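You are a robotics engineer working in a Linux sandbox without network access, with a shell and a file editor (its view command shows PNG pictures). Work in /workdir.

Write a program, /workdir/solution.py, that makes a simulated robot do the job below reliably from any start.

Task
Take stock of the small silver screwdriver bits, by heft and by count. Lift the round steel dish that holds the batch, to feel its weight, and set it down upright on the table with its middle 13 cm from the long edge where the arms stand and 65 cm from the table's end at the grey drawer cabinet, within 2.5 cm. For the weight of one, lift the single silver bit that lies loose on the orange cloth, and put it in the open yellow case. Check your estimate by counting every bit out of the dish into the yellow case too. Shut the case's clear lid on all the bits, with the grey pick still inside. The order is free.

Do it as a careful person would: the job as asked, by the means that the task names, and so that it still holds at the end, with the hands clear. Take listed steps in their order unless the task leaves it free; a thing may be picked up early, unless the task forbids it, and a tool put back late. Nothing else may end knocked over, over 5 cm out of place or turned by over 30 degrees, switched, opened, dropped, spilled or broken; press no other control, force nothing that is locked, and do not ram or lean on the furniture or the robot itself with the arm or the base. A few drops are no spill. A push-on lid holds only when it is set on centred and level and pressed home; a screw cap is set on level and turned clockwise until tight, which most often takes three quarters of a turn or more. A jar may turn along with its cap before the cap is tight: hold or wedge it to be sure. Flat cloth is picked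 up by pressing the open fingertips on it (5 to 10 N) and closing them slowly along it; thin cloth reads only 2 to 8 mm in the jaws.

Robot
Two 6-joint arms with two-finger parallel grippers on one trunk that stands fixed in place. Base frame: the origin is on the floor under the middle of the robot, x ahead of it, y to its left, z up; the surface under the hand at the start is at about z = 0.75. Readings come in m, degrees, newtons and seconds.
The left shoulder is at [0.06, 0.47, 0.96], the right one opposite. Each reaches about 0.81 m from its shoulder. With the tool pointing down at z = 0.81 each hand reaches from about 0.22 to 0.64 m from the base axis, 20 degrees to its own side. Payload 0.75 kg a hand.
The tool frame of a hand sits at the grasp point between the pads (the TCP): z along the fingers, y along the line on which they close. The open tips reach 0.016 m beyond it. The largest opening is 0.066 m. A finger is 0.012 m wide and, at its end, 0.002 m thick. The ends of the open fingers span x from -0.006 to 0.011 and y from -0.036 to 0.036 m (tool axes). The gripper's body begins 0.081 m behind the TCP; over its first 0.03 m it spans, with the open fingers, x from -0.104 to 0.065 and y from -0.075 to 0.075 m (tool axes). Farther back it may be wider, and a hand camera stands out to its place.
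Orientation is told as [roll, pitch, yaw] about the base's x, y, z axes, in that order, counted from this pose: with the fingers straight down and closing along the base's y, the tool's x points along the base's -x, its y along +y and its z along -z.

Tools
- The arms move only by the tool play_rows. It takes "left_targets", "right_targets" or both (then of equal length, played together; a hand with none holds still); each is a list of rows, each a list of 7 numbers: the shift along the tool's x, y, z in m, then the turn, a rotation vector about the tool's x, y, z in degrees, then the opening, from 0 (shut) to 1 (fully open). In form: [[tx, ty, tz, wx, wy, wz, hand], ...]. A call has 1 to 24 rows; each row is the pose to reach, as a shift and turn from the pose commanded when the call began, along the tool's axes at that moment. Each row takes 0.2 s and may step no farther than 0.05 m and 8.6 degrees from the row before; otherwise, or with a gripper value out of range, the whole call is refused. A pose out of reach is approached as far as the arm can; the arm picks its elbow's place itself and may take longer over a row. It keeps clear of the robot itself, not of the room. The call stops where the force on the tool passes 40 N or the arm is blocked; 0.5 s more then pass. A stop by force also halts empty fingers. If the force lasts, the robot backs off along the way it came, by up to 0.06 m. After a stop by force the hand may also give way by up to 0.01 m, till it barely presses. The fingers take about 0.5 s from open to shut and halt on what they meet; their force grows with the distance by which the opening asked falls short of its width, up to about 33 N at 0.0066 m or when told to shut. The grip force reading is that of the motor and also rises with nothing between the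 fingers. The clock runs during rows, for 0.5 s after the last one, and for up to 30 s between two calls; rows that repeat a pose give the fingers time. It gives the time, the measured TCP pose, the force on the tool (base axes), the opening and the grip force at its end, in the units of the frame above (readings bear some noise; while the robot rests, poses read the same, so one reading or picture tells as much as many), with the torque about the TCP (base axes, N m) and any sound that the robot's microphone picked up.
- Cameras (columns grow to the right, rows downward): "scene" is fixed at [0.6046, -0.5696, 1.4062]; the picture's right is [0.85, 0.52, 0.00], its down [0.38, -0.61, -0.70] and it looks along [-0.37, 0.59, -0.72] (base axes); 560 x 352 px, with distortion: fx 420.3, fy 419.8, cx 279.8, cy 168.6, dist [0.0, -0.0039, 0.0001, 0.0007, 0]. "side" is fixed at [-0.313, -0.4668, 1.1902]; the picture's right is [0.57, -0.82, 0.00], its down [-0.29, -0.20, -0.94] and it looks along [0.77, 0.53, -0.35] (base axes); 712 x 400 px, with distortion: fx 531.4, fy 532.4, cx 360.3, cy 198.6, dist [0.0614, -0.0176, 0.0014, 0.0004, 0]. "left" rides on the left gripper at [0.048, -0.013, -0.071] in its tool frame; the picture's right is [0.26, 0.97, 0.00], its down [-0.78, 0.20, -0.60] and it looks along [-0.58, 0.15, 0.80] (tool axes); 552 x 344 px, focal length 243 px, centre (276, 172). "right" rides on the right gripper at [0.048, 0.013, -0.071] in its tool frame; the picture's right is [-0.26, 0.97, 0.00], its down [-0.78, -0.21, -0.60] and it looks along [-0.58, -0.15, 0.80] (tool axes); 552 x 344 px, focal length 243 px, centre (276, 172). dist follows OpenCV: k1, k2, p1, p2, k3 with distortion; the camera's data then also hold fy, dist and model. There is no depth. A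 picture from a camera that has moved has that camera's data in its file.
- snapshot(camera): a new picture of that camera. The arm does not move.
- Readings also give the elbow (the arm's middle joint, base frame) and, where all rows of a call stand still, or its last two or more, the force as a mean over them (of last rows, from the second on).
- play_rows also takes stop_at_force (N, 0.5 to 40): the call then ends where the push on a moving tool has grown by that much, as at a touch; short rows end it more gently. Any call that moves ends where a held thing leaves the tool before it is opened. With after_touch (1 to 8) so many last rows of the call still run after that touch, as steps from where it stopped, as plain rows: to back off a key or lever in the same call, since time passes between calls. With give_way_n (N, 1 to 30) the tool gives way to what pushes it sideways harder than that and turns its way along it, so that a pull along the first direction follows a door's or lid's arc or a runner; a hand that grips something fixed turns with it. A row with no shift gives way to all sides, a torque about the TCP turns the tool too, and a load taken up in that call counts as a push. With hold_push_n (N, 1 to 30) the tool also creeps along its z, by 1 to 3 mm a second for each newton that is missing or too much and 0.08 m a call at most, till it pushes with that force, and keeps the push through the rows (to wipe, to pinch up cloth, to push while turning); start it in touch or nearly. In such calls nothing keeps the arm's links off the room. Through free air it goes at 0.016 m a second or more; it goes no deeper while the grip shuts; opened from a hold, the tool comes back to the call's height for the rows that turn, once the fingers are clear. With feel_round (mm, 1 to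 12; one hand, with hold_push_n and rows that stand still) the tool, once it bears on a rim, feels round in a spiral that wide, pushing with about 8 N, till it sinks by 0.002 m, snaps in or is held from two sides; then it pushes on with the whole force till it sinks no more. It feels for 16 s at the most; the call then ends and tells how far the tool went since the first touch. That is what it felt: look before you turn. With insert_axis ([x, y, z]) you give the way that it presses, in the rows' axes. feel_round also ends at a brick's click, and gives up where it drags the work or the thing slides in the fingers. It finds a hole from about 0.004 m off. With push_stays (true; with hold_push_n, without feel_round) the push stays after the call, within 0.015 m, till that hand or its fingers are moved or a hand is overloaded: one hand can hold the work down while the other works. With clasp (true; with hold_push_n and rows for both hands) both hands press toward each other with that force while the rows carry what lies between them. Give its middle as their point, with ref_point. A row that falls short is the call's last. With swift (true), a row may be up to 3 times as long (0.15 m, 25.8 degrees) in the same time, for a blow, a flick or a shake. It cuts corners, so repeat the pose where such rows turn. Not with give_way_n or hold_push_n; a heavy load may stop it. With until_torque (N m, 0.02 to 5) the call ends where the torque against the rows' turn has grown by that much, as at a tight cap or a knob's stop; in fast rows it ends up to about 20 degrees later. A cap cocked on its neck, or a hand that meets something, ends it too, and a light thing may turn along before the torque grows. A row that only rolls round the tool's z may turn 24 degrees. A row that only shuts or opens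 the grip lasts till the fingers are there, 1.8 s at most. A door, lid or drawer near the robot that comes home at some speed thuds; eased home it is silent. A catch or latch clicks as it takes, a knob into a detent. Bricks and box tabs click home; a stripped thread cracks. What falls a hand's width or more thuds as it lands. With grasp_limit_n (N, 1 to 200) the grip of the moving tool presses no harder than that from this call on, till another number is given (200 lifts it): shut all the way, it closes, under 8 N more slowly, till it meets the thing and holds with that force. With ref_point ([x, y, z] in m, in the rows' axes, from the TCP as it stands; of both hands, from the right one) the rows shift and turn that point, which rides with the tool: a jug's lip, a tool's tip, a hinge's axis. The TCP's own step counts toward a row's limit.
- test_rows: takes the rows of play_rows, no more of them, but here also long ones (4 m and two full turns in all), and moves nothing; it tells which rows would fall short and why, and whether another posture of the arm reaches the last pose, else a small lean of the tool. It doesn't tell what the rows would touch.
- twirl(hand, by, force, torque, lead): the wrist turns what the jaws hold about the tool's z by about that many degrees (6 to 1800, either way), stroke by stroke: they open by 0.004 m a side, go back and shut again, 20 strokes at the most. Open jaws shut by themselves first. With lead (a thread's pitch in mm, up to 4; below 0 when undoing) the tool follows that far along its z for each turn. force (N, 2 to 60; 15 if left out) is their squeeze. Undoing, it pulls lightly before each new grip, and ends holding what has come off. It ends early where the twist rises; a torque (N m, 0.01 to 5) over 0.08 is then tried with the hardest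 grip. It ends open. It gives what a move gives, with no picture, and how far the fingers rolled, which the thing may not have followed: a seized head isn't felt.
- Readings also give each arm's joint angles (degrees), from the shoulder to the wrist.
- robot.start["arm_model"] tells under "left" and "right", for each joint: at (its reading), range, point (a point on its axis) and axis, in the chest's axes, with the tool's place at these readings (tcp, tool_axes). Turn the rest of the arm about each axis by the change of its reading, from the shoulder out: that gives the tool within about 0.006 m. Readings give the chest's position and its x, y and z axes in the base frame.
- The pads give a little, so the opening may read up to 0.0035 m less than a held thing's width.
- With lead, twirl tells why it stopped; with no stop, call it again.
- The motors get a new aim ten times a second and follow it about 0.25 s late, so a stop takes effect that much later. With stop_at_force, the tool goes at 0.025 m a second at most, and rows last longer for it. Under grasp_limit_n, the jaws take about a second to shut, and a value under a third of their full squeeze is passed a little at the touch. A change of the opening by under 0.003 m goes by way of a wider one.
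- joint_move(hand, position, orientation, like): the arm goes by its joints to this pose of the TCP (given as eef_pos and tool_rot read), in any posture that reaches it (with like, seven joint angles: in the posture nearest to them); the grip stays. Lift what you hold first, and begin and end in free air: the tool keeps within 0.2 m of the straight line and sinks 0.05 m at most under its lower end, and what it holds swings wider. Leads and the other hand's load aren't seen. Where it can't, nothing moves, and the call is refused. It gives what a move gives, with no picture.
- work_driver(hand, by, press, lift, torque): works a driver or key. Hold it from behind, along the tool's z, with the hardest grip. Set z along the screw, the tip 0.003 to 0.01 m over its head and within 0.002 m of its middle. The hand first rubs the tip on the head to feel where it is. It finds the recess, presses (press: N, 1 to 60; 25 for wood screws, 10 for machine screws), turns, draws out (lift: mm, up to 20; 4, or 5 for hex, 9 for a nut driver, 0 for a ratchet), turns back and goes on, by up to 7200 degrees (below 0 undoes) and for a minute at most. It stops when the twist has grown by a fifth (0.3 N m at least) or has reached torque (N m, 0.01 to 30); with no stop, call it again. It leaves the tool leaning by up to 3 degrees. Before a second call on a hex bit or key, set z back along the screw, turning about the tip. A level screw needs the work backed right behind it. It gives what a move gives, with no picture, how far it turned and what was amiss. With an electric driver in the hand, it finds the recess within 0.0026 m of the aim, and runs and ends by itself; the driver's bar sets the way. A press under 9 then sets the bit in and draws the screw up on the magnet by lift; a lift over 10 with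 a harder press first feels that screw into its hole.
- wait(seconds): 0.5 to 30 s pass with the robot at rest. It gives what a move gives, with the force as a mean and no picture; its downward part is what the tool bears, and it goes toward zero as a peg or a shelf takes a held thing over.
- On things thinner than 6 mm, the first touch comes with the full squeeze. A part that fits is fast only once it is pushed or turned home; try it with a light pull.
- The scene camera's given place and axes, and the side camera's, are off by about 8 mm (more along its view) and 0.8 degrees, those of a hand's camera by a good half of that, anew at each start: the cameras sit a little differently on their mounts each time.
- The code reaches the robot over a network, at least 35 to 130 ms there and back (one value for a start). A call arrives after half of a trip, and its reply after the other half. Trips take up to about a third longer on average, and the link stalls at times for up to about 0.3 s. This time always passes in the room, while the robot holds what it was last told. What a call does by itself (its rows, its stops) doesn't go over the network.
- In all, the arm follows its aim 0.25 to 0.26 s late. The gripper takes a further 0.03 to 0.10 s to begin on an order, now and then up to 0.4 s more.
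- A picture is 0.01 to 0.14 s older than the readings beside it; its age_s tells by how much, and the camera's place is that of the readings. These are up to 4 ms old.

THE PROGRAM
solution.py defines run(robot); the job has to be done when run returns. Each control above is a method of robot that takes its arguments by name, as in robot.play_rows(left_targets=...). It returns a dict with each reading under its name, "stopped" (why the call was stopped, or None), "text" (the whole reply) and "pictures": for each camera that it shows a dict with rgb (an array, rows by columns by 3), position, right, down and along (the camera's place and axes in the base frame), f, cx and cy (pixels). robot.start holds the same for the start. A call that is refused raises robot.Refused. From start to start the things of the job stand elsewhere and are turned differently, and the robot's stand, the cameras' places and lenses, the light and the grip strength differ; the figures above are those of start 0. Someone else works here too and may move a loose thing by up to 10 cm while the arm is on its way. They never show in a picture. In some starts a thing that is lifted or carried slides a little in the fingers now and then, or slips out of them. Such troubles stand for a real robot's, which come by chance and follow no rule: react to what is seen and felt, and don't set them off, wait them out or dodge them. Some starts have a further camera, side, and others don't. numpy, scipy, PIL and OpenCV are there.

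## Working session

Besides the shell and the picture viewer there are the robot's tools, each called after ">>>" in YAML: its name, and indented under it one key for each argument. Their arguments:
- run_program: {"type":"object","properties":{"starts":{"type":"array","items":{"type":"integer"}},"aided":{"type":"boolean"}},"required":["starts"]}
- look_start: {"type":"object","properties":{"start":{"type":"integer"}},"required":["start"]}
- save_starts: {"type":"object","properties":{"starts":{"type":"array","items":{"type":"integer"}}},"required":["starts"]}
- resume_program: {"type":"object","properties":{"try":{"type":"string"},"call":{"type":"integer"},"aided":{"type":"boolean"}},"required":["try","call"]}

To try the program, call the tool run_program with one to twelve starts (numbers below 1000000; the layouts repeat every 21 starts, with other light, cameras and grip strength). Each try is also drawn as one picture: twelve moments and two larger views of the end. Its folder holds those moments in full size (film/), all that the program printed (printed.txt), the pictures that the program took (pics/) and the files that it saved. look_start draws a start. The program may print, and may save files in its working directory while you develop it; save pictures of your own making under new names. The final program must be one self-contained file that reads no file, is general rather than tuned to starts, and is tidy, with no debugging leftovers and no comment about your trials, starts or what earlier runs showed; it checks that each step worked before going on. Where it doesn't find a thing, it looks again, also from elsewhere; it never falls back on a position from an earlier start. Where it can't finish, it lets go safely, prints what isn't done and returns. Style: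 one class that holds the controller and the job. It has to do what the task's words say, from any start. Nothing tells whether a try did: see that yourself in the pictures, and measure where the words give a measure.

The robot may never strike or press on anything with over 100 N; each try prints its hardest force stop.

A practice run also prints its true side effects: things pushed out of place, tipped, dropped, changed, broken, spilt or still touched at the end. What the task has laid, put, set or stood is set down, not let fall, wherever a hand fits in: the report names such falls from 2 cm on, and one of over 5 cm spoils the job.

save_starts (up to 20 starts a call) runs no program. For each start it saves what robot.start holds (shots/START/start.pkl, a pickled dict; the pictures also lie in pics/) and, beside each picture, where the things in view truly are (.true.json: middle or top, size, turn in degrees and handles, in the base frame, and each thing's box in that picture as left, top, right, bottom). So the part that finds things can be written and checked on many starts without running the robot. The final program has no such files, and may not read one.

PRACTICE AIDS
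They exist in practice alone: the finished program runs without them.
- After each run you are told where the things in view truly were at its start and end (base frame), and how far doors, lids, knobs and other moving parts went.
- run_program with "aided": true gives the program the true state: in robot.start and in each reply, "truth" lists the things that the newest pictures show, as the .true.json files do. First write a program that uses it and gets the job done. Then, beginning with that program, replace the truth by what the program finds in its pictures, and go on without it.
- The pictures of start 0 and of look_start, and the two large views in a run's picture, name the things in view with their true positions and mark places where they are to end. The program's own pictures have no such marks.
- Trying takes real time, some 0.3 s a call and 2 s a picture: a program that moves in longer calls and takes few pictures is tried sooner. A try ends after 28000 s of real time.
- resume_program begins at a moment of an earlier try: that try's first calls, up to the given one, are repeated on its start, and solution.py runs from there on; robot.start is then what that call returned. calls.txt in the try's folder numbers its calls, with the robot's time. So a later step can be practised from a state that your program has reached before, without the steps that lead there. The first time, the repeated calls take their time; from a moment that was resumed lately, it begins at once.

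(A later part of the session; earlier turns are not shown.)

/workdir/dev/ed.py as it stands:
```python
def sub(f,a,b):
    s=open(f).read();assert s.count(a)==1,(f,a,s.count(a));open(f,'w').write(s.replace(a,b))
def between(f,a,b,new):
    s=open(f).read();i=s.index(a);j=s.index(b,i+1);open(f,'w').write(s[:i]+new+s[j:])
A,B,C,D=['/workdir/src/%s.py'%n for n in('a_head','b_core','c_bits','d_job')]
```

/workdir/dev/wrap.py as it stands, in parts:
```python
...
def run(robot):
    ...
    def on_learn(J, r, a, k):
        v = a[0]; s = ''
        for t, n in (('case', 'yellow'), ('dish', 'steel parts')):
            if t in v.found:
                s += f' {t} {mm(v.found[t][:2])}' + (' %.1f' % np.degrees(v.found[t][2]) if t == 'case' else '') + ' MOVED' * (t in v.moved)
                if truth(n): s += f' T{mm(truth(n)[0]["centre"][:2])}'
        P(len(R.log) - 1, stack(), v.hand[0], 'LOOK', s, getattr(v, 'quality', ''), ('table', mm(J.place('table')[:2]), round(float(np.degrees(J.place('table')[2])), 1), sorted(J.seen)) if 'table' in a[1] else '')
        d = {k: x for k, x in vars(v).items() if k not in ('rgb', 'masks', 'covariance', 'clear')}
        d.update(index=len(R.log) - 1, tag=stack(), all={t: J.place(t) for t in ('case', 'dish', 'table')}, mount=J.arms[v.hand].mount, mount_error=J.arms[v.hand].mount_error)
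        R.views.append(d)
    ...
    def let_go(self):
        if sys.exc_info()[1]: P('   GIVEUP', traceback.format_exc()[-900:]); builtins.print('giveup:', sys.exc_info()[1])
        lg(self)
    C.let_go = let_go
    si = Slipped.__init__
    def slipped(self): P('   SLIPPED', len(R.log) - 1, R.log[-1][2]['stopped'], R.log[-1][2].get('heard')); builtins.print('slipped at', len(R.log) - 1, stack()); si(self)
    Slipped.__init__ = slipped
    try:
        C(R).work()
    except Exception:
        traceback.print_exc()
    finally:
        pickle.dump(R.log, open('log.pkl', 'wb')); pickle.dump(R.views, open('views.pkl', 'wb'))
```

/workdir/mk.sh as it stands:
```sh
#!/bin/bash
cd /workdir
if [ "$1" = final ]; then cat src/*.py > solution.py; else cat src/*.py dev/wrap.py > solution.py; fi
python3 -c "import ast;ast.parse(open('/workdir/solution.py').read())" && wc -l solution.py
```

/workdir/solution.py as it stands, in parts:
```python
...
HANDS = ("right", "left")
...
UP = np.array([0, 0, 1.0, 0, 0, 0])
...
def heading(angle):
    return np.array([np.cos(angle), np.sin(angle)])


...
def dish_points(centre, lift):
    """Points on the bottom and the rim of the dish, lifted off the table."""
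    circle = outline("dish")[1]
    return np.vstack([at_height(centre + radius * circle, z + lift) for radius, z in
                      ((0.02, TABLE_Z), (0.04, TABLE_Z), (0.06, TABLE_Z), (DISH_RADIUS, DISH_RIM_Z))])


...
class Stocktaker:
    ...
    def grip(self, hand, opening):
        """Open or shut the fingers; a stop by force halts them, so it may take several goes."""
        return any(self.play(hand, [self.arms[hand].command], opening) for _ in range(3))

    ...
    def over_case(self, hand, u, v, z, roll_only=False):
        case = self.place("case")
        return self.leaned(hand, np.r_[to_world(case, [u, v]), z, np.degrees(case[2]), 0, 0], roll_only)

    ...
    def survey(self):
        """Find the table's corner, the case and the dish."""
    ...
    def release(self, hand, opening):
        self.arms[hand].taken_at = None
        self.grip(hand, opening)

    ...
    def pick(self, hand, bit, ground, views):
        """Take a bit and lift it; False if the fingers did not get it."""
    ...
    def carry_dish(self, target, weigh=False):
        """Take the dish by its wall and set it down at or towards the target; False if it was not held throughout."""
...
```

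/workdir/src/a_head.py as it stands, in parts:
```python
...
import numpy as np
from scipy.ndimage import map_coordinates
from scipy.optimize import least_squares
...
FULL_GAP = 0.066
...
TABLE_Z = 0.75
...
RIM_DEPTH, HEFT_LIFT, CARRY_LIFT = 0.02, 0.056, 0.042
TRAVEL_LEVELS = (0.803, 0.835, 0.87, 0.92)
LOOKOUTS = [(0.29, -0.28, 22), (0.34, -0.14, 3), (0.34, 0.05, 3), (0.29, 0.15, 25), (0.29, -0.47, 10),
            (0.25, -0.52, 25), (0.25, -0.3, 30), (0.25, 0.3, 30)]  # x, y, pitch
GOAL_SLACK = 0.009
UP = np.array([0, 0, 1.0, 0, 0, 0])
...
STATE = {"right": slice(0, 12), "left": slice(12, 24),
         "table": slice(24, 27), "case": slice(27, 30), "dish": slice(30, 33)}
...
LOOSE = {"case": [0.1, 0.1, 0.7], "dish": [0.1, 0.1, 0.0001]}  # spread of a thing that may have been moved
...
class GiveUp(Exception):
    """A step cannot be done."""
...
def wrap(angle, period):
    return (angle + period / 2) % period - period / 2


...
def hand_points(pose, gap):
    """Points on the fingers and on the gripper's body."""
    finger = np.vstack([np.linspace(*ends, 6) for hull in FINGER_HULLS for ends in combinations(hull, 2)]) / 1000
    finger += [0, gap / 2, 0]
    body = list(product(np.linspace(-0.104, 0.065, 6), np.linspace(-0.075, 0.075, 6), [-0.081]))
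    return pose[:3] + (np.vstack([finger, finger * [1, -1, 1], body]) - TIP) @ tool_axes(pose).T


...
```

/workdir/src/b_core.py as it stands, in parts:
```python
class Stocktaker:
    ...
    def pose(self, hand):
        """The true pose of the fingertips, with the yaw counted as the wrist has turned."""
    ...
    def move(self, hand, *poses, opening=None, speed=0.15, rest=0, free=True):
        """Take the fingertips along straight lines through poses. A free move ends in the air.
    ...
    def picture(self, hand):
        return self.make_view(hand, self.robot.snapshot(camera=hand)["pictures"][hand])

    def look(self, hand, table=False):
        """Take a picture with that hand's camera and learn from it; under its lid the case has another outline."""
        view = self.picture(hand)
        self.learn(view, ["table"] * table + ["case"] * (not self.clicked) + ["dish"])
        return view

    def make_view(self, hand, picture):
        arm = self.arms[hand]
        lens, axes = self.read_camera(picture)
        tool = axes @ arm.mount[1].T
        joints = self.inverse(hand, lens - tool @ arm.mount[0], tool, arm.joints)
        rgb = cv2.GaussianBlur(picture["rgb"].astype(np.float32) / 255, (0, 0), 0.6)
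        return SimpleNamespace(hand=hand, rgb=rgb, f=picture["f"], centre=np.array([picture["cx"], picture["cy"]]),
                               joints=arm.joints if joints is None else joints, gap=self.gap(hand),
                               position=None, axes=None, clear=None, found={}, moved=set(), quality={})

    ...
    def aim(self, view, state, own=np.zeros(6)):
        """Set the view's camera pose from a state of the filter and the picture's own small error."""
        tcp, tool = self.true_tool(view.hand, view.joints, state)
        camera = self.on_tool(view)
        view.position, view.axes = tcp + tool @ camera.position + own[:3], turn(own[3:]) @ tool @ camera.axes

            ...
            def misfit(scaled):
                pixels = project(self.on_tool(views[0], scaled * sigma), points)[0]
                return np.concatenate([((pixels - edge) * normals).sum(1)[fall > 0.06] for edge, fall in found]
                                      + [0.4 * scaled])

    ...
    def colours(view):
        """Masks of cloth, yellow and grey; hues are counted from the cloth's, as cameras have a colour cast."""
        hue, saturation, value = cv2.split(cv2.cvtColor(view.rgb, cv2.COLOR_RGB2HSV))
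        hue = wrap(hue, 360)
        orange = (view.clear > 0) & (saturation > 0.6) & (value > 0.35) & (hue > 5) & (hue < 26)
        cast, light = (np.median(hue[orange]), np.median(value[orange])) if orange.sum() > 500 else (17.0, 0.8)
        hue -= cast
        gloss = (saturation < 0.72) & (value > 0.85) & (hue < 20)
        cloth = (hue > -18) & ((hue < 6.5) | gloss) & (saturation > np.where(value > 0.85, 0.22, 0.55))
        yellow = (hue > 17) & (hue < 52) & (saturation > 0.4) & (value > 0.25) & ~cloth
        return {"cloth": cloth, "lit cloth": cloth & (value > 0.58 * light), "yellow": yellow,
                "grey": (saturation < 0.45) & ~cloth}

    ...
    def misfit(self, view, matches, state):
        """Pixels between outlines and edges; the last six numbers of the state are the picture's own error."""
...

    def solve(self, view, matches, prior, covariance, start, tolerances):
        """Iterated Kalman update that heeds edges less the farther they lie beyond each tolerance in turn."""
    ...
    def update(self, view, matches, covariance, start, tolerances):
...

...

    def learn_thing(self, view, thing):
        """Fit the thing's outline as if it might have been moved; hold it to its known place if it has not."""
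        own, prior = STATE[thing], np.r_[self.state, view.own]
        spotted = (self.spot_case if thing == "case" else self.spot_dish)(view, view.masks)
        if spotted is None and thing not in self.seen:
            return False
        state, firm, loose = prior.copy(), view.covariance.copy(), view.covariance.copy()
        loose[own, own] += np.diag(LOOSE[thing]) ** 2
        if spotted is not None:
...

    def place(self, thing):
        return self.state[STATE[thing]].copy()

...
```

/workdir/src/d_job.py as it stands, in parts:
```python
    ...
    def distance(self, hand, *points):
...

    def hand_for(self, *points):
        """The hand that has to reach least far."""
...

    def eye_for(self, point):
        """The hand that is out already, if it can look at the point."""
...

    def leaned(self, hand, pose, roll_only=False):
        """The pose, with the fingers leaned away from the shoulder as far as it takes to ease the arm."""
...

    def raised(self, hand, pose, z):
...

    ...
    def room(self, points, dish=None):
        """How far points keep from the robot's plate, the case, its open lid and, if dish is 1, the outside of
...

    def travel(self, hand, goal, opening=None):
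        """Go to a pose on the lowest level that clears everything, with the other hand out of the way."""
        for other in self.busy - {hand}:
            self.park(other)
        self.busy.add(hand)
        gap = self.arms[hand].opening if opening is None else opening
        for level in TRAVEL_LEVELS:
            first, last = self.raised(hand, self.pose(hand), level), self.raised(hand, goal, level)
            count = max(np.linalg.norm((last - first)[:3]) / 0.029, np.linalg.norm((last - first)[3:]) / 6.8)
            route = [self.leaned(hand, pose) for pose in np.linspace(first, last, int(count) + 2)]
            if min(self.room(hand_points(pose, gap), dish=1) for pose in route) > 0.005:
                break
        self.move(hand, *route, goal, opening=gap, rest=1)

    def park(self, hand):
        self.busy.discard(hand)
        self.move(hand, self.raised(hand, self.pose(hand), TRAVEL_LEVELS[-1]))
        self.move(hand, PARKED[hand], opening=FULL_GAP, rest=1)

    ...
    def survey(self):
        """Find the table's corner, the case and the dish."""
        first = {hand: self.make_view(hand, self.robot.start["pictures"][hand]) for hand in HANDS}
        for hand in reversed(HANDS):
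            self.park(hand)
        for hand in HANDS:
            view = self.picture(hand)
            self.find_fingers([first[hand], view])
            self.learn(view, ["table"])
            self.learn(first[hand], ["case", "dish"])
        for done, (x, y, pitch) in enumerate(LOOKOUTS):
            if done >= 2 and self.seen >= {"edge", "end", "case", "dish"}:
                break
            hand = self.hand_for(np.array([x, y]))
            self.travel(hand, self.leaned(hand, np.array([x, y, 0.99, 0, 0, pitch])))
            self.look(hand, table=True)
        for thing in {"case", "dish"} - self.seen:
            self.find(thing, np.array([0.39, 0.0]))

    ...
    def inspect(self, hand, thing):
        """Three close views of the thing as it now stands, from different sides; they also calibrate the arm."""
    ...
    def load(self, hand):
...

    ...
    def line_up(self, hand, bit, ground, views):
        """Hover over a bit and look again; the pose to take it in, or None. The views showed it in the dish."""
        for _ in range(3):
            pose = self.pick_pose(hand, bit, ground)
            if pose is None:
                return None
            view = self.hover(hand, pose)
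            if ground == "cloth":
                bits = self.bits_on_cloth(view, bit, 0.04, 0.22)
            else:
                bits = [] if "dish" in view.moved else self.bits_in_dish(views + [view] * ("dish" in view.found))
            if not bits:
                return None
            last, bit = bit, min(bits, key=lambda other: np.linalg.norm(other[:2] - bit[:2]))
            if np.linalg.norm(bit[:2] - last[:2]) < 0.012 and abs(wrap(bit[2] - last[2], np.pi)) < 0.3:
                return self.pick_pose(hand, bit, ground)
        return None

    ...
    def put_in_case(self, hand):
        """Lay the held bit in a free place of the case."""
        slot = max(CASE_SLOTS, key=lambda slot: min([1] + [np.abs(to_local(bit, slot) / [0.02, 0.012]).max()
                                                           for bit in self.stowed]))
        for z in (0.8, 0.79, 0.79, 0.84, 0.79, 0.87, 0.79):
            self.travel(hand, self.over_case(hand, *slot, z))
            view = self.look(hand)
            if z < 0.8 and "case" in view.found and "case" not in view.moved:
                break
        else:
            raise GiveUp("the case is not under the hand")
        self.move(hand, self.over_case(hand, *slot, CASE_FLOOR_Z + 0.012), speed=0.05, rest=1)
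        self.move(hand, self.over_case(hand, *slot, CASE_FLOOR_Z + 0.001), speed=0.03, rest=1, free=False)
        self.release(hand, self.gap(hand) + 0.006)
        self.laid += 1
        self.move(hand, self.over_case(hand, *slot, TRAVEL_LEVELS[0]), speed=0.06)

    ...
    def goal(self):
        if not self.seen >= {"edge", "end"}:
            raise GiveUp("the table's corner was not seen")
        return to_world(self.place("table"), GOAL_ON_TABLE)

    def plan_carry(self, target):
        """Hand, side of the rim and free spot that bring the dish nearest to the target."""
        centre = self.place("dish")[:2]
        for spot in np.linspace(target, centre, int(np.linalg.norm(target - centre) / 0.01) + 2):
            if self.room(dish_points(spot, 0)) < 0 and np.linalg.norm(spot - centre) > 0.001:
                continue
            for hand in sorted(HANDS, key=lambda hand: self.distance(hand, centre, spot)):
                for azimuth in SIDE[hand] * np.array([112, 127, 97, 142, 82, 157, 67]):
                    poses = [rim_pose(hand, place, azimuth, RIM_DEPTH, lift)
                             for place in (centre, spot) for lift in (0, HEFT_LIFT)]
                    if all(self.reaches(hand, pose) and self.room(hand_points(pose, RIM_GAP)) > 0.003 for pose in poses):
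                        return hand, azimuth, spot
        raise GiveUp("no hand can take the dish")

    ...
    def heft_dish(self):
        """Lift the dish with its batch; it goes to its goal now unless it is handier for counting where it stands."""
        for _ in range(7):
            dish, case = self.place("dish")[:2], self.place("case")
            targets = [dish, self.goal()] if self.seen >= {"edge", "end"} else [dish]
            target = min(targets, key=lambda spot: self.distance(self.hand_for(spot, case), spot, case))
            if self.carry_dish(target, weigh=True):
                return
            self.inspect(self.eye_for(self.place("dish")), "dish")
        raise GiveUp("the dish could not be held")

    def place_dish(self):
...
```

View /workdir/view/a.png

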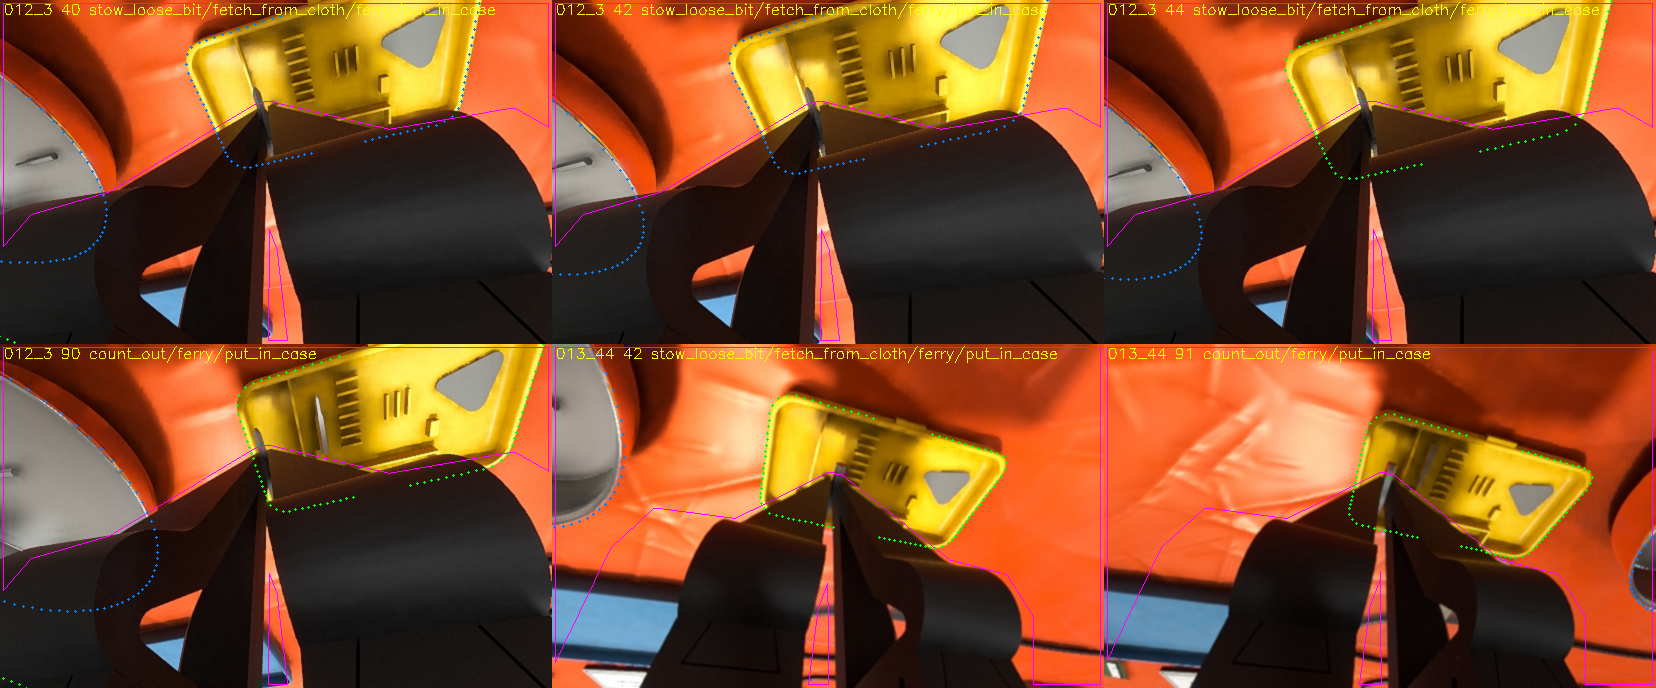

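```bash
cd /workdir && python3 - <<'E'
exec(open('/workdir/dev/ed.py').read())
between(B,'    def learn_thing','    def place(self','''    def fit_outline(self, view, thing, start, covariance):
        """State, covariance and match that lay the thing's outline on the picture's edges, or None."""
        own, prior = STATE[thing], np.r_[self.state, view.own]
        state = prior.copy()
        state[own] = np.r_[start[:2], prior[own][2] + wrap(start[2] - prior[own][2], np.pi)]
        wide = 4 + 0.004 * view.f / (view.position[2] - TABLE_Z)
        for window, tolerances in ((wide, (30, 8, 3)), (5, (2, 1)), (3, (2, 1))):
            match = self.match(view, thing, state[own], window)
            if len(match.points) < 25:
                return None
            state, spread = self.solve(view, [match], prior, covariance, state, tolerances)
        fitting = (np.abs(self.misfit(view, [match], state)) < 1.5).sum()
        return (state, spread, match) if fitting >= max(25, 0.72 * match.shown) else None

    def learn_thing(self, view, thing):
        """Fit the thing's outline as if it might have been moved; hold it to its known place if it has not."""
        own, firm, loose = STATE[thing], view.covariance.copy(), view.covariance.copy()
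        loose[own, own] += np.diag(LOOSE[thing]) ** 2
        spotted = (self.spot_case if thing == "case" else self.spot_dish)(view, view.masks)
        for start in [spotted] * (spotted is not None) + [self.place(thing)] * (thing in self.seen):
            self.aim(view, self.state, view.own)
            fit = self.fit_outline(view, thing, start, loose)
            if fit:
                break
        else:
            return False
        state, spread, match = fit
        slack = np.diag(0.004 * np.array(LOOSE[thing])) ** 2
        shift = state[own] - self.place(thing)
        if shift @ np.linalg.solve(firm[own, own] + spread[own, own] + 4 * slack, shift) > 14:
            view.moved.add(thing)
            if thing == "case":
                self.hinge_votes = min(self.hinge_votes, 0.5)
        firm[own, own] += slack
        self.update(view, [match], loose if thing in view.moved or thing not in self.seen else firm, state, (2, 1, 1))
        self.seen.add(thing)
        return True

''')
sub(B,', moved=set(), quality={})',', moved=set())')
sub(B,'''"grey": (saturation < 0.45) & ~cloth}''','''"grey": (saturation < 0.45) & (view.rgb[..., 2] < view.rgb[..., 0] + 0.14) & ~cloth}''')
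sub(D,'bit, 0.04, 0.22)','bit, 0.04, 0.17)')
between(D,'    def travel','    def park','''    def travel(self, hand, goal, opening=None):
        """Go to a pose with the other hand out of the way, rising as needed; a held bit is kept low, in case it slips."""
        for other in self.busy - {hand}:
            self.park(other)
        self.busy.add(hand)
        arm, start = self.arms[hand], self.pose(hand)
        gap = arm.opening if opening is None else opening
        levels = TRAVEL_LEVELS if arm.taken_at is None else (BIT_LEVEL,) + TRAVEL_LEVELS
        first, last = self.raised(hand, start, levels[0]), self.raised(hand, goal, levels[0])
        count = max(np.linalg.norm((last - first)[:3]) / 0.029, np.linalg.norm((last - first)[3:]) / 6.8)
        route = np.linspace(first, last, int(count) + 2)
        clear = [next((z for z in levels if self.room(hand_points(self.raised(hand, pose, z), gap), dish=1) > 0.005),
                      levels[-1]) for pose in route]
        route = [self.raised(hand, pose, z) for pose, z in zip(route, maximum_filter1d(clear, 3))]
        self.move(hand, *route, goal, opening=gap, rest=1)

''')
sub(A,'import map_coordinates','import map_coordinates, maximum_filter1d')
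sub(A,'TRAVEL_LEVELS = (0.803, 0.835, 0.87, 0.92)','BIT_LEVEL, TRAVEL_LEVELS = 0.786, (0.803, 0.835, 0.87, 0.92)')
sub(D,'for z in (0.8, 0.79, 0.79, 0.84, 0.79, 0.87, 0.79):','for z in (BIT_LEVEL, 0.795, 0.795, 0.84, 0.795, 0.87, 0.795):')
sub(D,'''    def plan_carry''','''    def look_at_goal(self):
        """See the goal and the table's edge before it in one picture."""
        hand = self.eye_for(self.goal())
        self.travel(hand, self.leaned(hand, np.array([0.29, self.goal()[1], 0.97, 0, 0, 25])), FULL_GAP)
        self.look(hand, table=True)

    def plan_carry''')
sub(D,'''            self.inspect(self.eye_for(self.place("dish")), "dish")
            if np.linalg.norm(self.place("dish")[:2] - self.goal())''','''            self.inspect(self.eye_for(self.place("dish")), "dish")
            self.look_at_goal()
            if np.linalg.norm(self.place("dish")[:2] - self.goal())''')
sub(D,'''        for _ in range(7):
            dish, case = self.place("dish")[:2], self.place("case")
            targets = [dish, self.goal()] if self.seen >= {"edge", "end"} else [dish]
            target = min(targets, key=lambda spot: self.distance(self.hand_for(spot, case), spot, case))
''','''        self.look_at_goal()
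        for _ in range(7):
            dish, case = self.place("dish")[:2], self.place("case")
            target = min([dish, self.goal()], key=lambda spot: self.distance(self.hand_for(spot, case), spot, case))
''')
sub(D,'''        if not self.seen >= {"edge", "end"}:
            raise GiveUp("the table's corner was not seen")
        return to_world''','''        return to_world''')
sub(D,'''        for thing in {"case", "dish"} - self.seen:''','''        if not self.seen >= {"edge", "end"}:
            raise GiveUp("the table's corner was not seen")
        for thing in {"case", "dish"} - self.seen:''')
sub(A,'GOAL_SLACK = 0.009','GOAL_SLACK = 0.011')
E
sed -i "s/, getattr(v, 'quality', '')//" dev/wrap.py; ./mk.sh; grep -n "def survey" -A22 src/d_job.py
```

```text
1297 solution.py
71:    def survey(self):
72-        """Find the table's corner, the case and the dish."""
73-        first = {hand: self.make_view(hand, self.robot.start["pictures"][hand]) for hand in HANDS}
74-        for hand in reversed(HANDS):
75-            self.park(hand)
76-        for hand in HANDS:
77-            view = self.picture(hand)
78-            self.find_fingers([first[hand], view])
79-            self.learn(view, ["table"])
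80-            self.learn(first[hand], ["case", "dish"])
81-        for done, (x, y, pitch) in enumerate(LOOKOUTS):
82-            if done >= 2 and self.seen >= {"edge", "end", "case", "dish"}:
83-                break
84-            hand = self.hand_for(np.array([x, y]))
85-            self.travel(hand, self.leaned(hand, np.array([x, y, 0.99, 0, 0, pitch])))
86-            self.look(hand, table=True)
87-        if not self.seen >= {"edge", "end"}:
88-            raise GiveUp("the table's corner was not seen")
89-        for thing in {"case", "dish"} - self.seen:
90-            self.find(thing, np.array([0.39, 0.0]))
91-
92-    def look_at(self, hand, point, swing, z):
93-        """A view of a point on the table from a little before it, swung round it by so many degrees."""
```

```bash
cd /workdir && python3 - <<'E'
import pickle,numpy as np
L=pickle.load(open('runs/008_start1/log.pkl','rb'));last=None
for i,(n,kw,r,tag) in enumerate(L[:60]):
    T=[(t['centre'],t['yaw']) for t in r.get('truth',[]) if t['name']=='driver bit' and t['centre'][2]<0.754]
    if T and T!=last: print(i,n,tag,T,r.get('time_s'));last=T
for i,(n,kw,r,tag) in enumerate(L[10:36],10):
    if n=='play_rows': print(i,tag[-40:],r['time_s'],r['left_eef_pos'],r['left_finger_gap'],r.get('heard'))
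E
```

```text
0 start  [([0.316, 0.07, 0.752], -90.0)] 0.0
18 play_rows stow_loose_bit/fetch_from_cloth/ferry/pick/travel [([0.331, -0.001, 0.752], -86.0)] 34.5
10 stow_loose_bit/inspect/look_at/travel 19.9 [0.328, 0.0413, 0.887] 0.0659 None
12 stow_loose_bit/inspect/look_at/travel 23.1 [0.353, 0.0898, 0.8638] 0.0659 None
14 stow_loose_bit/inspect/look_at/travel 26.2 [0.4055, 0.1044, 0.8625] 0.0659 None
16 oose_bit/fetch_from_cloth/look_at/travel 30.2 [0.3359, 0.0852, 0.8894] 0.0659 None
18 e_bit/fetch_from_cloth/ferry/pick/travel 34.5 [0.3135, 0.0661, 0.8096] 0.0659 None
20 oose_bit/fetch_from_cloth/look_at/travel 37.4 [0.3893, 0.0053, 0.8847] 0.0659 None
22 e_bit/fetch_from_cloth/ferry/pick/travel 40.5 [0.3276, -0.0055, 0.8064] 0.0659 None
24 ow_loose_bit/fetch_from_cloth/ferry/pick 42.5 [0.3272, -0.0072, 0.7829] 0.0181 None
25 ow_loose_bit/fetch_from_cloth/ferry/pick 43.9 [0.3302, -0.0093, 0.7674] 0.0181 None
26 it/fetch_from_cloth/ferry/pick/take/grip 45.0 [0.3298, -0.01, 0.7676] 0.003 None
27 ow_loose_bit/fetch_from_cloth/ferry/pick 46.6 [0.3281, -0.007, 0.8168] 0.003 None
28 etch_from_cloth/ferry/put_in_case/travel 50.7 [0.3945, 0.0075, 0.8253] 0.003 None
30 etch_from_cloth/ferry/put_in_case/travel 52.8 [0.3934, 0.0056, 0.8082] 0.003 None
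32 e_bit/fetch_from_cloth/ferry/put_in_case 54.7 [0.3918, 0.0075, 0.7838] 0.003 None
33 e_bit/fetch_from_cloth/ferry/put_in_case 56.0 [0.3924, 0.0095, 0.7712] 0.003 None
34 rom_cloth/ferry/put_in_case/release/grip 57.2 [0.3928, 0.0087, 0.7712] 0.0078 None
35 e_bit/fetch_from_cloth/ferry/put_in_case 58.9 [0.3927, 0.01, 0.8174] 0.0081 None
```

```bash
cd /workdir && cat > dev/harness.py <<'E'

# ---- development harness: displace a thing first, then let the program believe it is still at its old place ----
def disturbed(R, P):
    C = Stocktaker
    seed = int(abs(sum(R.start['left_eef_pos']) * 1e4 + sum(R.start['right_tool_rot']) * 1e3 + R.start['left_wrist_force'][0] * 70)); rng = np.random.default_rng(seed + SALT)
    kind = KINDS[rng.integers(len(KINDS))]
    J = C(R); J.survey(); old = {t: J.place(t) for t in ('case', 'dish')}
    while True:
        d = heading(rng.uniform(0, 7)) * rng.uniform(0.05, 0.1)
        if kind == 'case' and -0.035 < d[0] < 0.07 and -0.04 < d[1] < CASE_DY: break
        if kind == 'dish' and J.room(dish_points(old['dish'][:2] + d, 0)) > 0.008 and old['dish'][0] + d[0] > 0.275 and old['dish'][0] + d[0] < old['case'][0] + 0.05: break
        if kind == 'bit':
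            t = old['case'][:2] + [-0.083, 0.03] + d
            if t[0] > old['case'][0] - 0.145 and (np.abs(t - old['case'][:2] - [0.03, 0]) > [0.085, 0.085]).any(): break
    yaw = rng.uniform(-20, 20) if kind == 'case' else rng.uniform(-90, 90)
    print('HARNESS', kind, (d * 1e3).round(), round(yaw)); P('HARNESS', kind, d, yaw)
    if kind == 'case':
        h = J.hand_for(J.place('case')); J.inspect(h, 'case')
        J.travel(h, J.over_case(h, -0.005, -0.039, 0.79), 0.014); J.look(h)
        J.move(h, J.over_case(h, -0.005, -0.039, 0.7555), speed=.03, free=False); J.grip(h, 0)
        p = J.pose(h) + [*d, 0.001, yaw, 0, 0]
        J.move(h, p, speed=.04, free=False); J.grip(h, 0.012); J.move(h, p + 0.08 * UP, speed=0.06)
    elif kind == 'dish':
        for _ in range(3):
            if J.carry_dish(old['dish'][:2] + d): break
    else:
        h = J.hand_for(J.place('case')); J.inspect(h, 'case')
        for _ in range(3):
            if J.pick(h, np.r_[old['case'][:2] + [-0.083, 0.03], np.pi / 2, 0.5], 'cloth', None): break
        p = J.leaned(h, np.r_[t, 0.751, J.pose(h)[3] * 0.5 + yaw * 0.7, 0, 0])
        J.travel(h, p + 0.03 * UP); J.move(h, p, speed=0.03, free=False); J.release(h, 0.012); J.move(h, p + 0.06 * UP)
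    for h in list(J.busy): J.park(h)
    R.start = {**R.start, **J.reading, 'pictures': {h: R.snapshot(camera=h)['pictures'][h] for h in HANDS}}
    P('HARNESS done', len(R.log))
    K = C(R)
    for h in HANDS:
        for a in ('command', 'slip', 'lag'): setattr(K.arms[h], a, getattr(J.arms[h], a))
    if kind != 'bit':
        name = 'carry_dish' if kind == 'dish' else 'put_in_case'; orig = getattr(K, name); left = [1]
        def fooled(*a, **k):
            if left and (kind == 'case' or K.plan_carry(a[0])[0] in K.calibrated):
                left.pop(); K.state[STATE[kind]] = old[kind]; P('HARNESS fooled')
            return orig(*a, **k)
        setattr(K, name, fooled)
    return K
E
sed -i 's/        C(R).work()/        (disturbed(R, P) if "disturbed" in globals() else C(R)).work()/' dev/wrap.py
cat > mk.sh <<'E'
#!/bin/bash
cd /workdir
if [ "$1" = final ]; then cat src/*.py > solution.py
elif [ "$1" = harness ]; then (cat src/*.py dev/wrap.py dev/harness.py; echo "$2") > solution.py
else cat src/*.py dev/wrap.py > solution.py; fi
python3 -c "import ast;ast.parse(open('/workdir/solution.py').read())" && wc -l solution.py
E
./mk.sh harness "KINDS, SALT, CASE_DY = ('case', 'dish', 'bit', 'case', 'dish'), 0, 0.03"
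```

```text
1343 solution.py
```

>>> run_program:
  starts: [0,1,2,4,8,14,18,19]
  aided: true

```text
start 0: the program ran to its end; ended at 447 s after 264 calls; force stops 0; side effects: none; picture: runs/014_start0/film.png
truly, at the start (base frame, m): steel parts dish middle [0.38, -0.25, 0.771], turned -90.0 degrees; orange work table top [0.69, 0.372, 0.75], turned -90.0 degrees; driver bit middle [0.316, -0.03, 0.752], turned -90.0 degrees; yellow bit case middle [0.399, -0.06, 0.756], turned -90.0 degrees; driver bit middle [0.396, -0.235, 0.766], turned -90.0 degrees; driver bit middle [0.366, -0.265, 0.766], turned -90.0 degrees; bit case lid middle [0.465, -0.06, 0.786], turned to 125.3 degrees (shut 0.0, open 180.0); plastic opening pick middle [0.393, -0.019, 0.755], turned -90.0 degrees; blue parts tray middle [0.62, -0.27, 0.759], turned -87.0 degrees
truly, at the end (base frame, m): steel parts dish middle [0.358, 0.095, 0.771], turned -105.0 degrees; orange work table top [0.69, 0.372, 0.75], turned -90.0 degrees; driver bit middle [0.381, -0.086, 0.756], turned 178.0 degrees; yellow bit case middle [0.393, -0.059, 0.756], turned -92.0 degrees; driver bit middle [0.405, -0.112, 0.756], turned -171.0 degrees; driver bit middle [0.38, -0.109, 0.756], turned 177.0 degrees; bit case lid middle [0.394, -0.059, 0.766], turned to 0.1 degrees (shut 0.0, open 180.0); dusting brush middle [0.644, -0.47, 0.754], turned -6.0 degrees; blue parts tray middle [0.62, -0.27, 0.759], turned -87.0 degrees
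truly, parts that move: bit case lid turns from 0 (shut) to 180 (open) degrees: 125.3 at the start, 0.1 to 126 on the way, 0.1 at the end; dryer heat switch slides from 0 (shut) to 9 (open) mm: -0 at the start, -0 to -0 on the way, -0 at the end; socket box switch turns from -12 (shut) to 12 (open) degrees: 12 at the start, 12 to 12 on the way, 12 at the end
HARNESS bit [-62.  20.] 7
One bit weighs 0.1 N; the joints tell no finer than about 1 N.
One bit weighs -1.1 N; the joints tell no finer than about 1 N.
The dish with its batch weighs about 2.7 N.
By count the batch is 2 bits; with the loose one, 3 lie in the case.

start 1: the program ran to its end; ended at 40 s after 22 calls; force stops 0; side effects: bit case is still touched; picture: runs/014_start1/film.png
truly, at the start (base frame, m): steel parts dish middle [0.38, -0.15, 0.771], turned -90.0 degrees; driver bit middle [0.316, 0.07, 0.752], turned -90.0 degrees; yellow bit case middle [0.399, 0.04, 0.756], turned -90.0 degrees; driver bit middle [0.396, -0.135, 0.766], turned -90.0 degrees; driver bit middle [0.366, -0.165, 0.766], turned -90.0 degrees; bit case lid middle [0.465, 0.04, 0.786], turned to 125.3 degrees (shut 0.0, open 180.0); plastic opening pick middle [0.393, 0.081, 0.755], turned -90.0 degrees; blue parts tray middle [0.62, -0.17, 0.759], turned -87.0 degrees; hair dryer cord middle [0.626, 0.208, 0.756]
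truly, at the end (base frame, m): steel parts dish middle [0.38, -0.15, 0.771], turned -90.0 degrees; driver bit middle [0.316, 0.07, 0.752], turned -90.0 degrees; yellow bit case middle [0.399, 0.037, 0.756], turned -89.0 degrees; driver bit middle [0.396, -0.135, 0.766], turned -90.0 degrees; driver bit middle [0.366, -0.165, 0.766], turned -90.0 degrees; bit case lid middle [0.465, 0.038, 0.786], turned to 125.4 degrees (shut 0.0, open 180.0); plastic opening pick middle [0.393, 0.08, 0.755], turned -90.0 degrees; blue parts tray middle [0.62, -0.17, 0.759], turned -87.0 degrees; hair dryer cord middle [0.626, 0.208, 0.756]; dusting brush middle [0.644, -0.37, 0.754], turned -6.0 degrees
truly, parts that move: bit case lid turns from 0 (shut) to 180 (open) degrees: 125.3 at the start, 125.3 to 125.4 on the way, 125.4 at the end
HARNESS case [ 51. -24.] -19
Traceback (most recent call last):
  File "solution.py", line 1293, in run
    (disturbed(R, P) if "disturbed" in globals() else C(R)).work()
     ~~~~~~~~~^^^^^^
  File "solution.py", line 1319, in disturbed
    J.move(h, p, speed=.04, free=False); J.grip(h, 0.012); J.move(h, p + 0.08 * UP, speed=0.06)
    ~~~~~~^^^^^^^^^^^^^^^^^^^^^^^^^^^^^
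  File "solution.py", line 1261, in w
    r = orig(self, *a, **k); after(self, r, a, k); return r
  File "solution.py", line 405, in move
    if self.follow(hand, track[1:], self.arms[hand].opening if opening is None else opening, rest, free):
       ~~~~~~~~~~~^^^^^^^^^^^^^^^^^^^^^^^^^^^^^^^^^^^^^^^^^^^^^^^^^^^^^^^^^^^^^^^^^^^^^^^^^^^^^^^^^^^^^^
  File "solution.py", line 418, in follow
    raise GiveUp("a pose is out of the arm's reach")
<run_path>.GiveUp: a pose is out of the arm's reach

start 2: the program ran to its end; ended at 420 s after 249 calls; force stops 0; side effects: bit case was pushed out of place; picture: runs/014_start2/film.png
truly, at the start (base frame, m): steel parts dish middle [0.33, -0.15, 0.771], turned -90.0 degrees; driver bit middle [0.266, 0.07, 0.752], turned -90.0 degrees; yellow bit case middle [0.349, 0.04, 0.756], turned -90.0 degrees; driver bit middle [0.346, -0.135, 0.766], turned -90.0 degrees; driver bit middle [0.316, -0.165, 0.766], turned -90.0 degrees; bit case lid middle [0.415, 0.04, 0.786], turned to 125.3 degrees (shut 0.0, open 180.0); plastic opening pick middle [0.343, 0.081, 0.755], turned -90.0 degrees; blue parts tray middle [0.57, -0.17, 0.759], turned -87.0 degrees; hair dryer cord middle [0.576, 0.208, 0.756]; dusting brush middle [0.594, -0.369, 0.754], turned -6.0 degrees
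truly, at the end (base frame, m): steel parts dish middle [0.315, 0.197, 0.771], turned -97.0 degrees; driver bit middle [0.403, 0.018, 0.756], turned -13.0 degrees; yellow bit case middle [0.418, 0.035, 0.756], turned -109.0 degrees; driver bit middle [0.389, -0.006, 0.756], turned -27.0 degrees; driver bit middle [0.417, -0.016, 0.756], turned -21.0 degrees; bit case lid middle [0.481, 0.013, 0.785], turned to 127.6 degrees (shut 0.0, open 180.0); dusting brush middle [0.594, -0.369, 0.754], turned -6.0 degrees; hair dryer cord middle [0.576, 0.208, 0.756]; hair dryer middle [0.595, 0.631, 0.792], turned -99.0 degrees; plastic opening pick middle [0.428, 0.081, 0.755], turned -111.0 degrees
truly, parts that move: bit case lid turns from 0 (shut) to 180 (open) degrees: 125.3 at the start, 125.3 to 127.6 on the way, 127.6 at the end; dryer heat switch slides from 0 (shut) to 9 (open) mm: -0 at the start, -0 to -0 on the way, -0 at the end; dryer power switch slides from 0 (shut) to 9 (open) mm: -0 at the start, -0 to -0 on the way, -0 at the end; socket box switch turns from -12 (shut) to 12 (open) degrees: 12 at the start, 12 to 12 on the way, 12 at the end
HARNESS case [61.  1.] -19
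One bit weighs 0.4 N; the joints tell no finer than about 1 N.
giveup: the case is not under the hand
One bit weighs -0.7 N; the joints tell no finer than about 1 N.
The dish with its batch weighs about 2.2 N.
By count the batch is 2 bits; with the loose one, 3 lie in the case.
giveup: a pose is out of the arm's reach
Not done: shutting the lid (a pose is out of the arm's reach).
giveup: a pose is out of the arm's reach

start 4: the program ran to its end; ended at 421 s after 265 calls; force stops 0; side effects: bit case was pushed out of place; picture: runs/014_start4/film.png
truly, at the start (base frame, m): steel parts dish middle [0.38, -0.1, 0.771], turned -90.0 degrees; driver bit middle [0.316, 0.12, 0.752], turned -90.0 degrees; yellow bit case middle [0.399, 0.09, 0.756], turned -90.0 degrees; driver bit middle [0.396, -0.085, 0.766], turned -90.0 degrees; driver bit middle [0.366, -0.115, 0.766], turned -90.0 degrees; bit case lid middle [0.465, 0.09, 0.786], turned to 125.3 degrees (shut 0.0, open 180.0); plastic opening pick middle [0.393, 0.131, 0.755], turned -90.0 degrees; hair dryer cord middle [0.626, 0.258, 0.756]
truly, at the end (base frame, m): steel parts dish middle [0.368, 0.245, 0.771], turned -82.0 degrees; driver bit middle [0.452, 0.085, 0.756], turned -4.0 degrees; yellow bit case middle [0.463, 0.109, 0.756], turned -96.0 degrees; driver bit middle [0.449, 0.053, 0.756], turned -9.0 degrees; driver bit middle [0.45, 0.058, 0.756], turned -7.0 degrees; bit case lid middle [0.528, 0.103, 0.786], turned to 125.6 degrees (shut 0.0, open 180.0); plastic opening pick middle [0.46, 0.15, 0.755], turned -95.0 degrees; hair dryer cord middle [0.626, 0.258, 0.756]
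truly, parts that move: bit case lid turns from 0 (shut) to 180 (open) degrees: 125.3 at the start, 125.3 to 125.6 on the way, 125.6 at the end; socket box switch turns from -12 (shut) to 12 (open) degrees: 12 at the start, 12 to 12 on the way, 12 at the end; dryer heat switch slides from 0 (shut) to 9 (open) mm: -0 at the start, -0 to -0 on the way, -0 at the end
HARNESS case [58. 20.] -6
One bit weighs 0.0 N; the joints tell no finer than about 1 N.
giveup: the case is not under the hand
One bit weighs -0.6 N; the joints tell no finer than about 1 N.
The dish with its batch weighs about 3.3 N.
slipped at 136 heft_dish/carry_dish
The dish with its batch weighs about 3.3 N.
giveup: the case is not under the hand
Not done: counting the bits into the case (the case is not under the hand).
giveup: the case is not under the hand
Not done: shutting the lid (bits are still out).

start 8: the program ran to its end; ended at 386 s after 230 calls; force stops 0; side effects: bit case was pushed out of place; picture: runs/014_start8/film.png
truly, at the start (base frame, m): steel parts dish middle [0.33, -0.1, 0.771], turned -90.0 degrees; driver bit middle [0.266, 0.12, 0.752], turned -90.0 degrees; yellow bit case middle [0.349, 0.09, 0.756], turned -90.0 degrees; driver bit middle [0.346, -0.085, 0.766], turned -90.0 degrees; driver bit middle [0.316, -0.115, 0.766], turned -90.0 degrees; bit case lid middle [0.415, 0.09, 0.786], turned to 125.3 degrees (shut 0.0, open 180.0); plastic opening pick middle [0.343, 0.131, 0.755], turned -90.0 degrees; hair dryer cord middle [0.576, 0.258, 0.756]; blue parts tray middle [0.57, -0.12, 0.759], turned -87.0 degrees
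truly, at the end (base frame, m): steel parts dish middle [0.32, 0.252, 0.771], turned -85.0 degrees; driver bit middle [0.405, 0.047, 0.756], turned -8.0 degrees; yellow bit case middle [0.414, 0.072, 0.756], turned -100.0 degrees; driver bit middle [0.421, 0.018, 0.756], turned -9.0 degrees; driver bit middle [0.4, 0.025, 0.756], turned -6.0 degrees; bit case lid middle [0.415, 0.072, 0.766], turned to 0.0 degrees (shut 0.0, open 180.0); hair dryer cord middle [0.576, 0.258, 0.756]; plastic opening pick middle [0.417, 0.113, 0.755], turned -102.0 degrees; dusting brush middle [0.594, -0.319, 0.754], turned -6.0 degrees
truly, parts that move: bit case lid turns from 0 (shut) to 180 (open) degrees: 125.3 at the start, 0 to 126 on the way, 0 at the end; dryer heat switch slides from 0 (shut) to 9 (open) mm: -0 at the start, -0 to -0 on the way, -0 at the end; socket box switch turns from -12 (shut) to 12 (open) degrees: 12 at the start, 12 to 12 on the way, 12 at the end; dryer power switch slides from 0 (shut) to 9 (open) mm: -0 at the start, -0 to -0 on the way, -0 at the end
HARNESS case [ 60. -17.] -13
One bit weighs 0.0 N; the joints tell no finer than about 1 N.
giveup: the case is not under the hand
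One bit weighs -0.1 N; the joints tell no finer than about 1 N.
The dish with its batch weighs about 3.0 N.
By count the batch is 2 bits; with the loose one, 3 lie in the case.

start 14: the program ran to its end; ended at 789 s after 489 calls; force stops 0; side effects: opening pick on the floor; driver bit on the floor; bit case was pushed out of place; picture: runs/014_start14/film.png
truly, at the start (base frame, m): steel parts dish middle [0.33, -0.25, 0.771], turned -90.0 degrees; orange work table top [0.64, 0.373, 0.75], turned -90.0 degrees; driver bit middle [0.266, -0.03, 0.752], turned -90.0 degrees; yellow bit case middle [0.349, -0.06, 0.756], turned -90.0 degrees; driver bit middle [0.346, -0.235, 0.766], turned -90.0 degrees; driver bit middle [0.316, -0.265, 0.766], turned -90.0 degrees; bit case lid middle [0.415, -0.06, 0.786], turned to 125.3 degrees (shut 0.0, open 180.0); plastic opening pick middle [0.343, -0.019, 0.755], turned -90.0 degrees; hair dryer cord middle [0.576, 0.108, 0.756]; blue parts tray middle [0.57, -0.27, 0.759], turned -87.0 degrees; dusting brush middle [0.594, -0.469, 0.754], turned -6.0 degrees; spare memory module middle [0.73, -0.39, 0.752], turned -102.0 degrees
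truly, at the end (base frame, m): steel parts dish middle [0.324, 0.1, 0.771], turned -104.0 degrees; orange work table top [0.64, 0.373, 0.75], turned -90.0 degrees; driver bit middle [0.153, -0.282, 0.006], turned 20.0 degrees; yellow bit case middle [0.156, -0.305, 0.006], turned -128.0 degrees; driver bit middle [-0.101, -0.383, 0.002], turned 52.0 degrees; driver bit middle [0.114, -0.117, 0.048], turned -172.0 degrees; bit case lid middle [0.215, -0.353, 0.003], turned to 178.8 degrees (shut 0.0, open 180.0); dryer heat switch middle [0.549, 0.487, 0.798], slid to -0.0 (shut 0.0, open 0.009); dryer power switch middle [0.576, 0.483, 0.808], slid to -0.0 (shut 0.0, open 0.009); dusting brush middle [0.594, -0.469, 0.754], turned -6.0 degrees; blue parts tray middle [0.57, -0.27, 0.759], turned -87.0 degrees; hair dryer middle [0.595, 0.531, 0.792], turned -99.0 degrees
truly, parts that move: bit case lid turns from 0 (shut) to 180 (open) degrees: 125.3 at the start, 125.3 to 178.8 on the way, 178.8 at the end; dryer heat switch slides from 0 (shut) to 9 (open) mm: -0 at the start, -0 to -0 on the way, -0 at the end; dryer power switch slides from 0 (shut) to 9 (open) mm: -0 at the start, -0 to -0 on the way, -0 at the end; socket box switch turns from -12 (shut) to 12 (open) degrees: 12 at the start, 12 to 12 on the way, 12 at the end; tweezers leg turns from 0 (shut) to 5 (open) degrees: -0 at the start, -0 to -0 on the way, -0 at the end; silver laptop lid turns from 0 (shut) to 130 (open) degrees: -0 at the start, -0 to -0 on the way, -0 at the end
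HARNESS case [ 49. -19.] -10
One bit weighs -0.0 N; the joints tell no finer than about 1 N.
giveup: the case is not under the hand
One bit weighs -0.4 N; the joints tell no finer than about 1 N.
The dish with its batch weighs about 3.8 N.
giveup: the case is nowhere to be seen
Not done: counting the bits into the case (the case is nowhere to be seen).
giveup: the case is nowhere to be seen
Not done: shutting the lid (bits are still out).

start 18: the program ran to its end; ended at 366 s after 226 calls; force stops 0; side effects: none; picture: runs/014_start18/film.png
truly, at the start (base frame, m): steel parts dish middle [0.38, -0.25, 0.771], turned -90.0 degrees; orange work table top [0.69, 0.373, 0.75], turned -90.0 degrees; driver bit middle [0.316, -0.03, 0.752], turned -90.0 degrees; yellow bit case middle [0.399, -0.06, 0.756], turned -90.0 degrees; driver bit middle [0.396, -0.235, 0.766], turned -90.0 degrees; driver bit middle [0.366, -0.265, 0.766], turned -90.0 degrees; bit case lid middle [0.465, -0.06, 0.786], turned to 125.3 degrees (shut 0.0, open 180.0); plastic opening pick middle [0.393, -0.019, 0.755], turned -90.0 degrees; blue parts tray middle [0.62, -0.27, 0.759], turned -87.0 degrees; dusting brush middle [0.644, -0.469, 0.754], turned -6.0 degrees; spare memory module middle [0.78, -0.39, 0.752], turned -102.0 degrees; spare hard drive middle [0.78, -0.27, 0.753], turned -82.0 degrees; hair dryer cord middle [0.626, 0.108, 0.756]
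truly, at the end (base frame, m): steel parts dish middle [0.365, 0.106, 0.771], turned -98.0 degrees; orange work table top [0.69, 0.373, 0.75], turned -90.0 degrees; driver bit middle [0.448, -0.095, 0.756], turned -162.0 degrees; yellow bit case middle [0.449, -0.061, 0.756], turned -74.0 degrees; driver bit middle [0.453, -0.111, 0.756], turned -166.0 degrees; driver bit middle [0.478, -0.108, 0.756], turned -162.0 degrees; bit case lid middle [0.513, -0.043, 0.785], turned to 126.7 degrees (shut 0.0, open 180.0); dryer heat switch middle [0.599, 0.487, 0.798], slid to -0.0 (shut 0.0, open 0.009); blue parts tray middle [0.62, -0.27, 0.759], turned -87.0 degrees; dusting brush middle [0.644, -0.469, 0.754], turned -6.0 degrees
truly, parts that move: bit case lid turns from 0 (shut) to 180 (open) degrees: 125.3 at the start, 125.3 to 126.7 on the way, 126.7 at the end; socket box switch turns from -12 (shut) to 12 (open) degrees: 12 at the start, 12 to 12 on the way, 12 at the end; dryer heat switch slides from 0 (shut) to 9 (open) mm: -0 at the start, -0 to -0 on the way, -0 at the end; dryer power switch slides from 0 (shut) to 9 (open) mm: -0 at the start, -0 to -0 on the way, -0 at the end
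HARNESS case [60.  2.] 16
One bit weighs -0.3 N; the joints tell no finer than about 1 N.
The dish with its batch weighs about 3.2 N.
By count the batch is 2 bits; with the loose one, 3 lie in the case.
giveup: a pose is out of the arm's reach
Not done: shutting the lid (a pose is out of the arm's reach).
giveup: a pose is out of the arm's reach

start 19: the program ran to its end; ended at 44 s after 25 calls; force stops 0; side effects: bit case was pushed out of place; bit case is still touched; picture: runs/014_start19/film.png
truly, at the start (base frame, m): steel parts dish middle [0.38, -0.15, 0.771], turned -90.0 degrees; driver bit middle [0.316, 0.07, 0.752], turned -90.0 degrees; yellow bit case middle [0.399, 0.04, 0.756], turned -90.0 degrees; driver bit middle [0.396, -0.135, 0.766], turned -90.0 degrees; driver bit middle [0.366, -0.165, 0.766], turned -90.0 degrees; bit case lid middle [0.465, 0.04, 0.786], turned to 125.3 degrees (shut 0.0, open 180.0); plastic opening pick middle [0.393, 0.081, 0.755], turned -90.0 degrees; hair dryer cord middle [0.626, 0.208, 0.756]; blue parts tray middle [0.62, -0.17, 0.759], turned -87.0 degrees
truly, at the end (base frame, m): steel parts dish middle [0.38, -0.15, 0.771], turned -90.0 degrees; driver bit middle [0.316, 0.07, 0.752], turned -90.0 degrees; yellow bit case middle [0.452, 0.031, 0.756], turned -90.0 degrees; driver bit middle [0.396, -0.135, 0.766], turned -90.0 degrees; driver bit middle [0.366, -0.165, 0.766], turned -90.0 degrees; bit case lid middle [0.518, 0.031, 0.785], turned to 125.8 degrees (shut 0.0, open 180.0); plastic opening pick middle [0.446, 0.073, 0.755], turned -90.0 degrees; blue parts tray middle [0.62, -0.17, 0.759], turned -87.0 degrees; hair dryer cord middle [0.626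, 0.208, 0.756]; spare hard drive middle [0.78, -0.17, 0.753], turned -82.0 degrees; dusting brush middle [0.644, -0.369, 0.754], turned -6.0 degrees; socket box switch middle [0.876, -0.045, 0.795], turned to 12.0 degrees (shut -12.0, open 12.0); spare memory module middle [0.78, -0.29, 0.752], turned -102.0 degrees
truly, parts that move: bit case lid turns from 0 (shut) to 180 (open) degrees: 125.3 at the start, 125.3 to 125.8 on the way, 125.8 at the end; dryer power switch slides from 0 (shut) to 9 (open) mm: -0 at the start, -0 to -0 on the way, -0 at the end; dryer heat switch slides from 0 (shut) to 9 (open) mm: -0 at the start, -0 to -0 on the way, -0 at the end; socket box switch turns from -12 (shut) to 12 (open) degrees: 12 at the start, 12 to 12 on the way, 12 at the end
HARNESS case [ 58. -10.] 0
Traceback (most recent call last):
  File "solution.py", line 1293, in run
    (disturbed(R, P) if "disturbed" in globals() else C(R)).work()
     ~~~~~~~~~^^^^^^
  File "solution.py", line 1319, in disturbed
    J.move(h, p, speed=.04, free=False); J.grip(h, 0.012); J.move(h, p + 0.08 * UP, speed=0.06)
    ~~~~~~^^^^^^^^^^^^^^^^^^^^^^^^^^^^^
  File "solution.py", line 1261, in w
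    r = orig(self, *a, **k); after(self, r, a, k); return r
  File "solution.py", line 409, in move
    raise GiveUp(f"the {hand} arm is blocked")
<run_path>.GiveUp: the left arm is blocked
```

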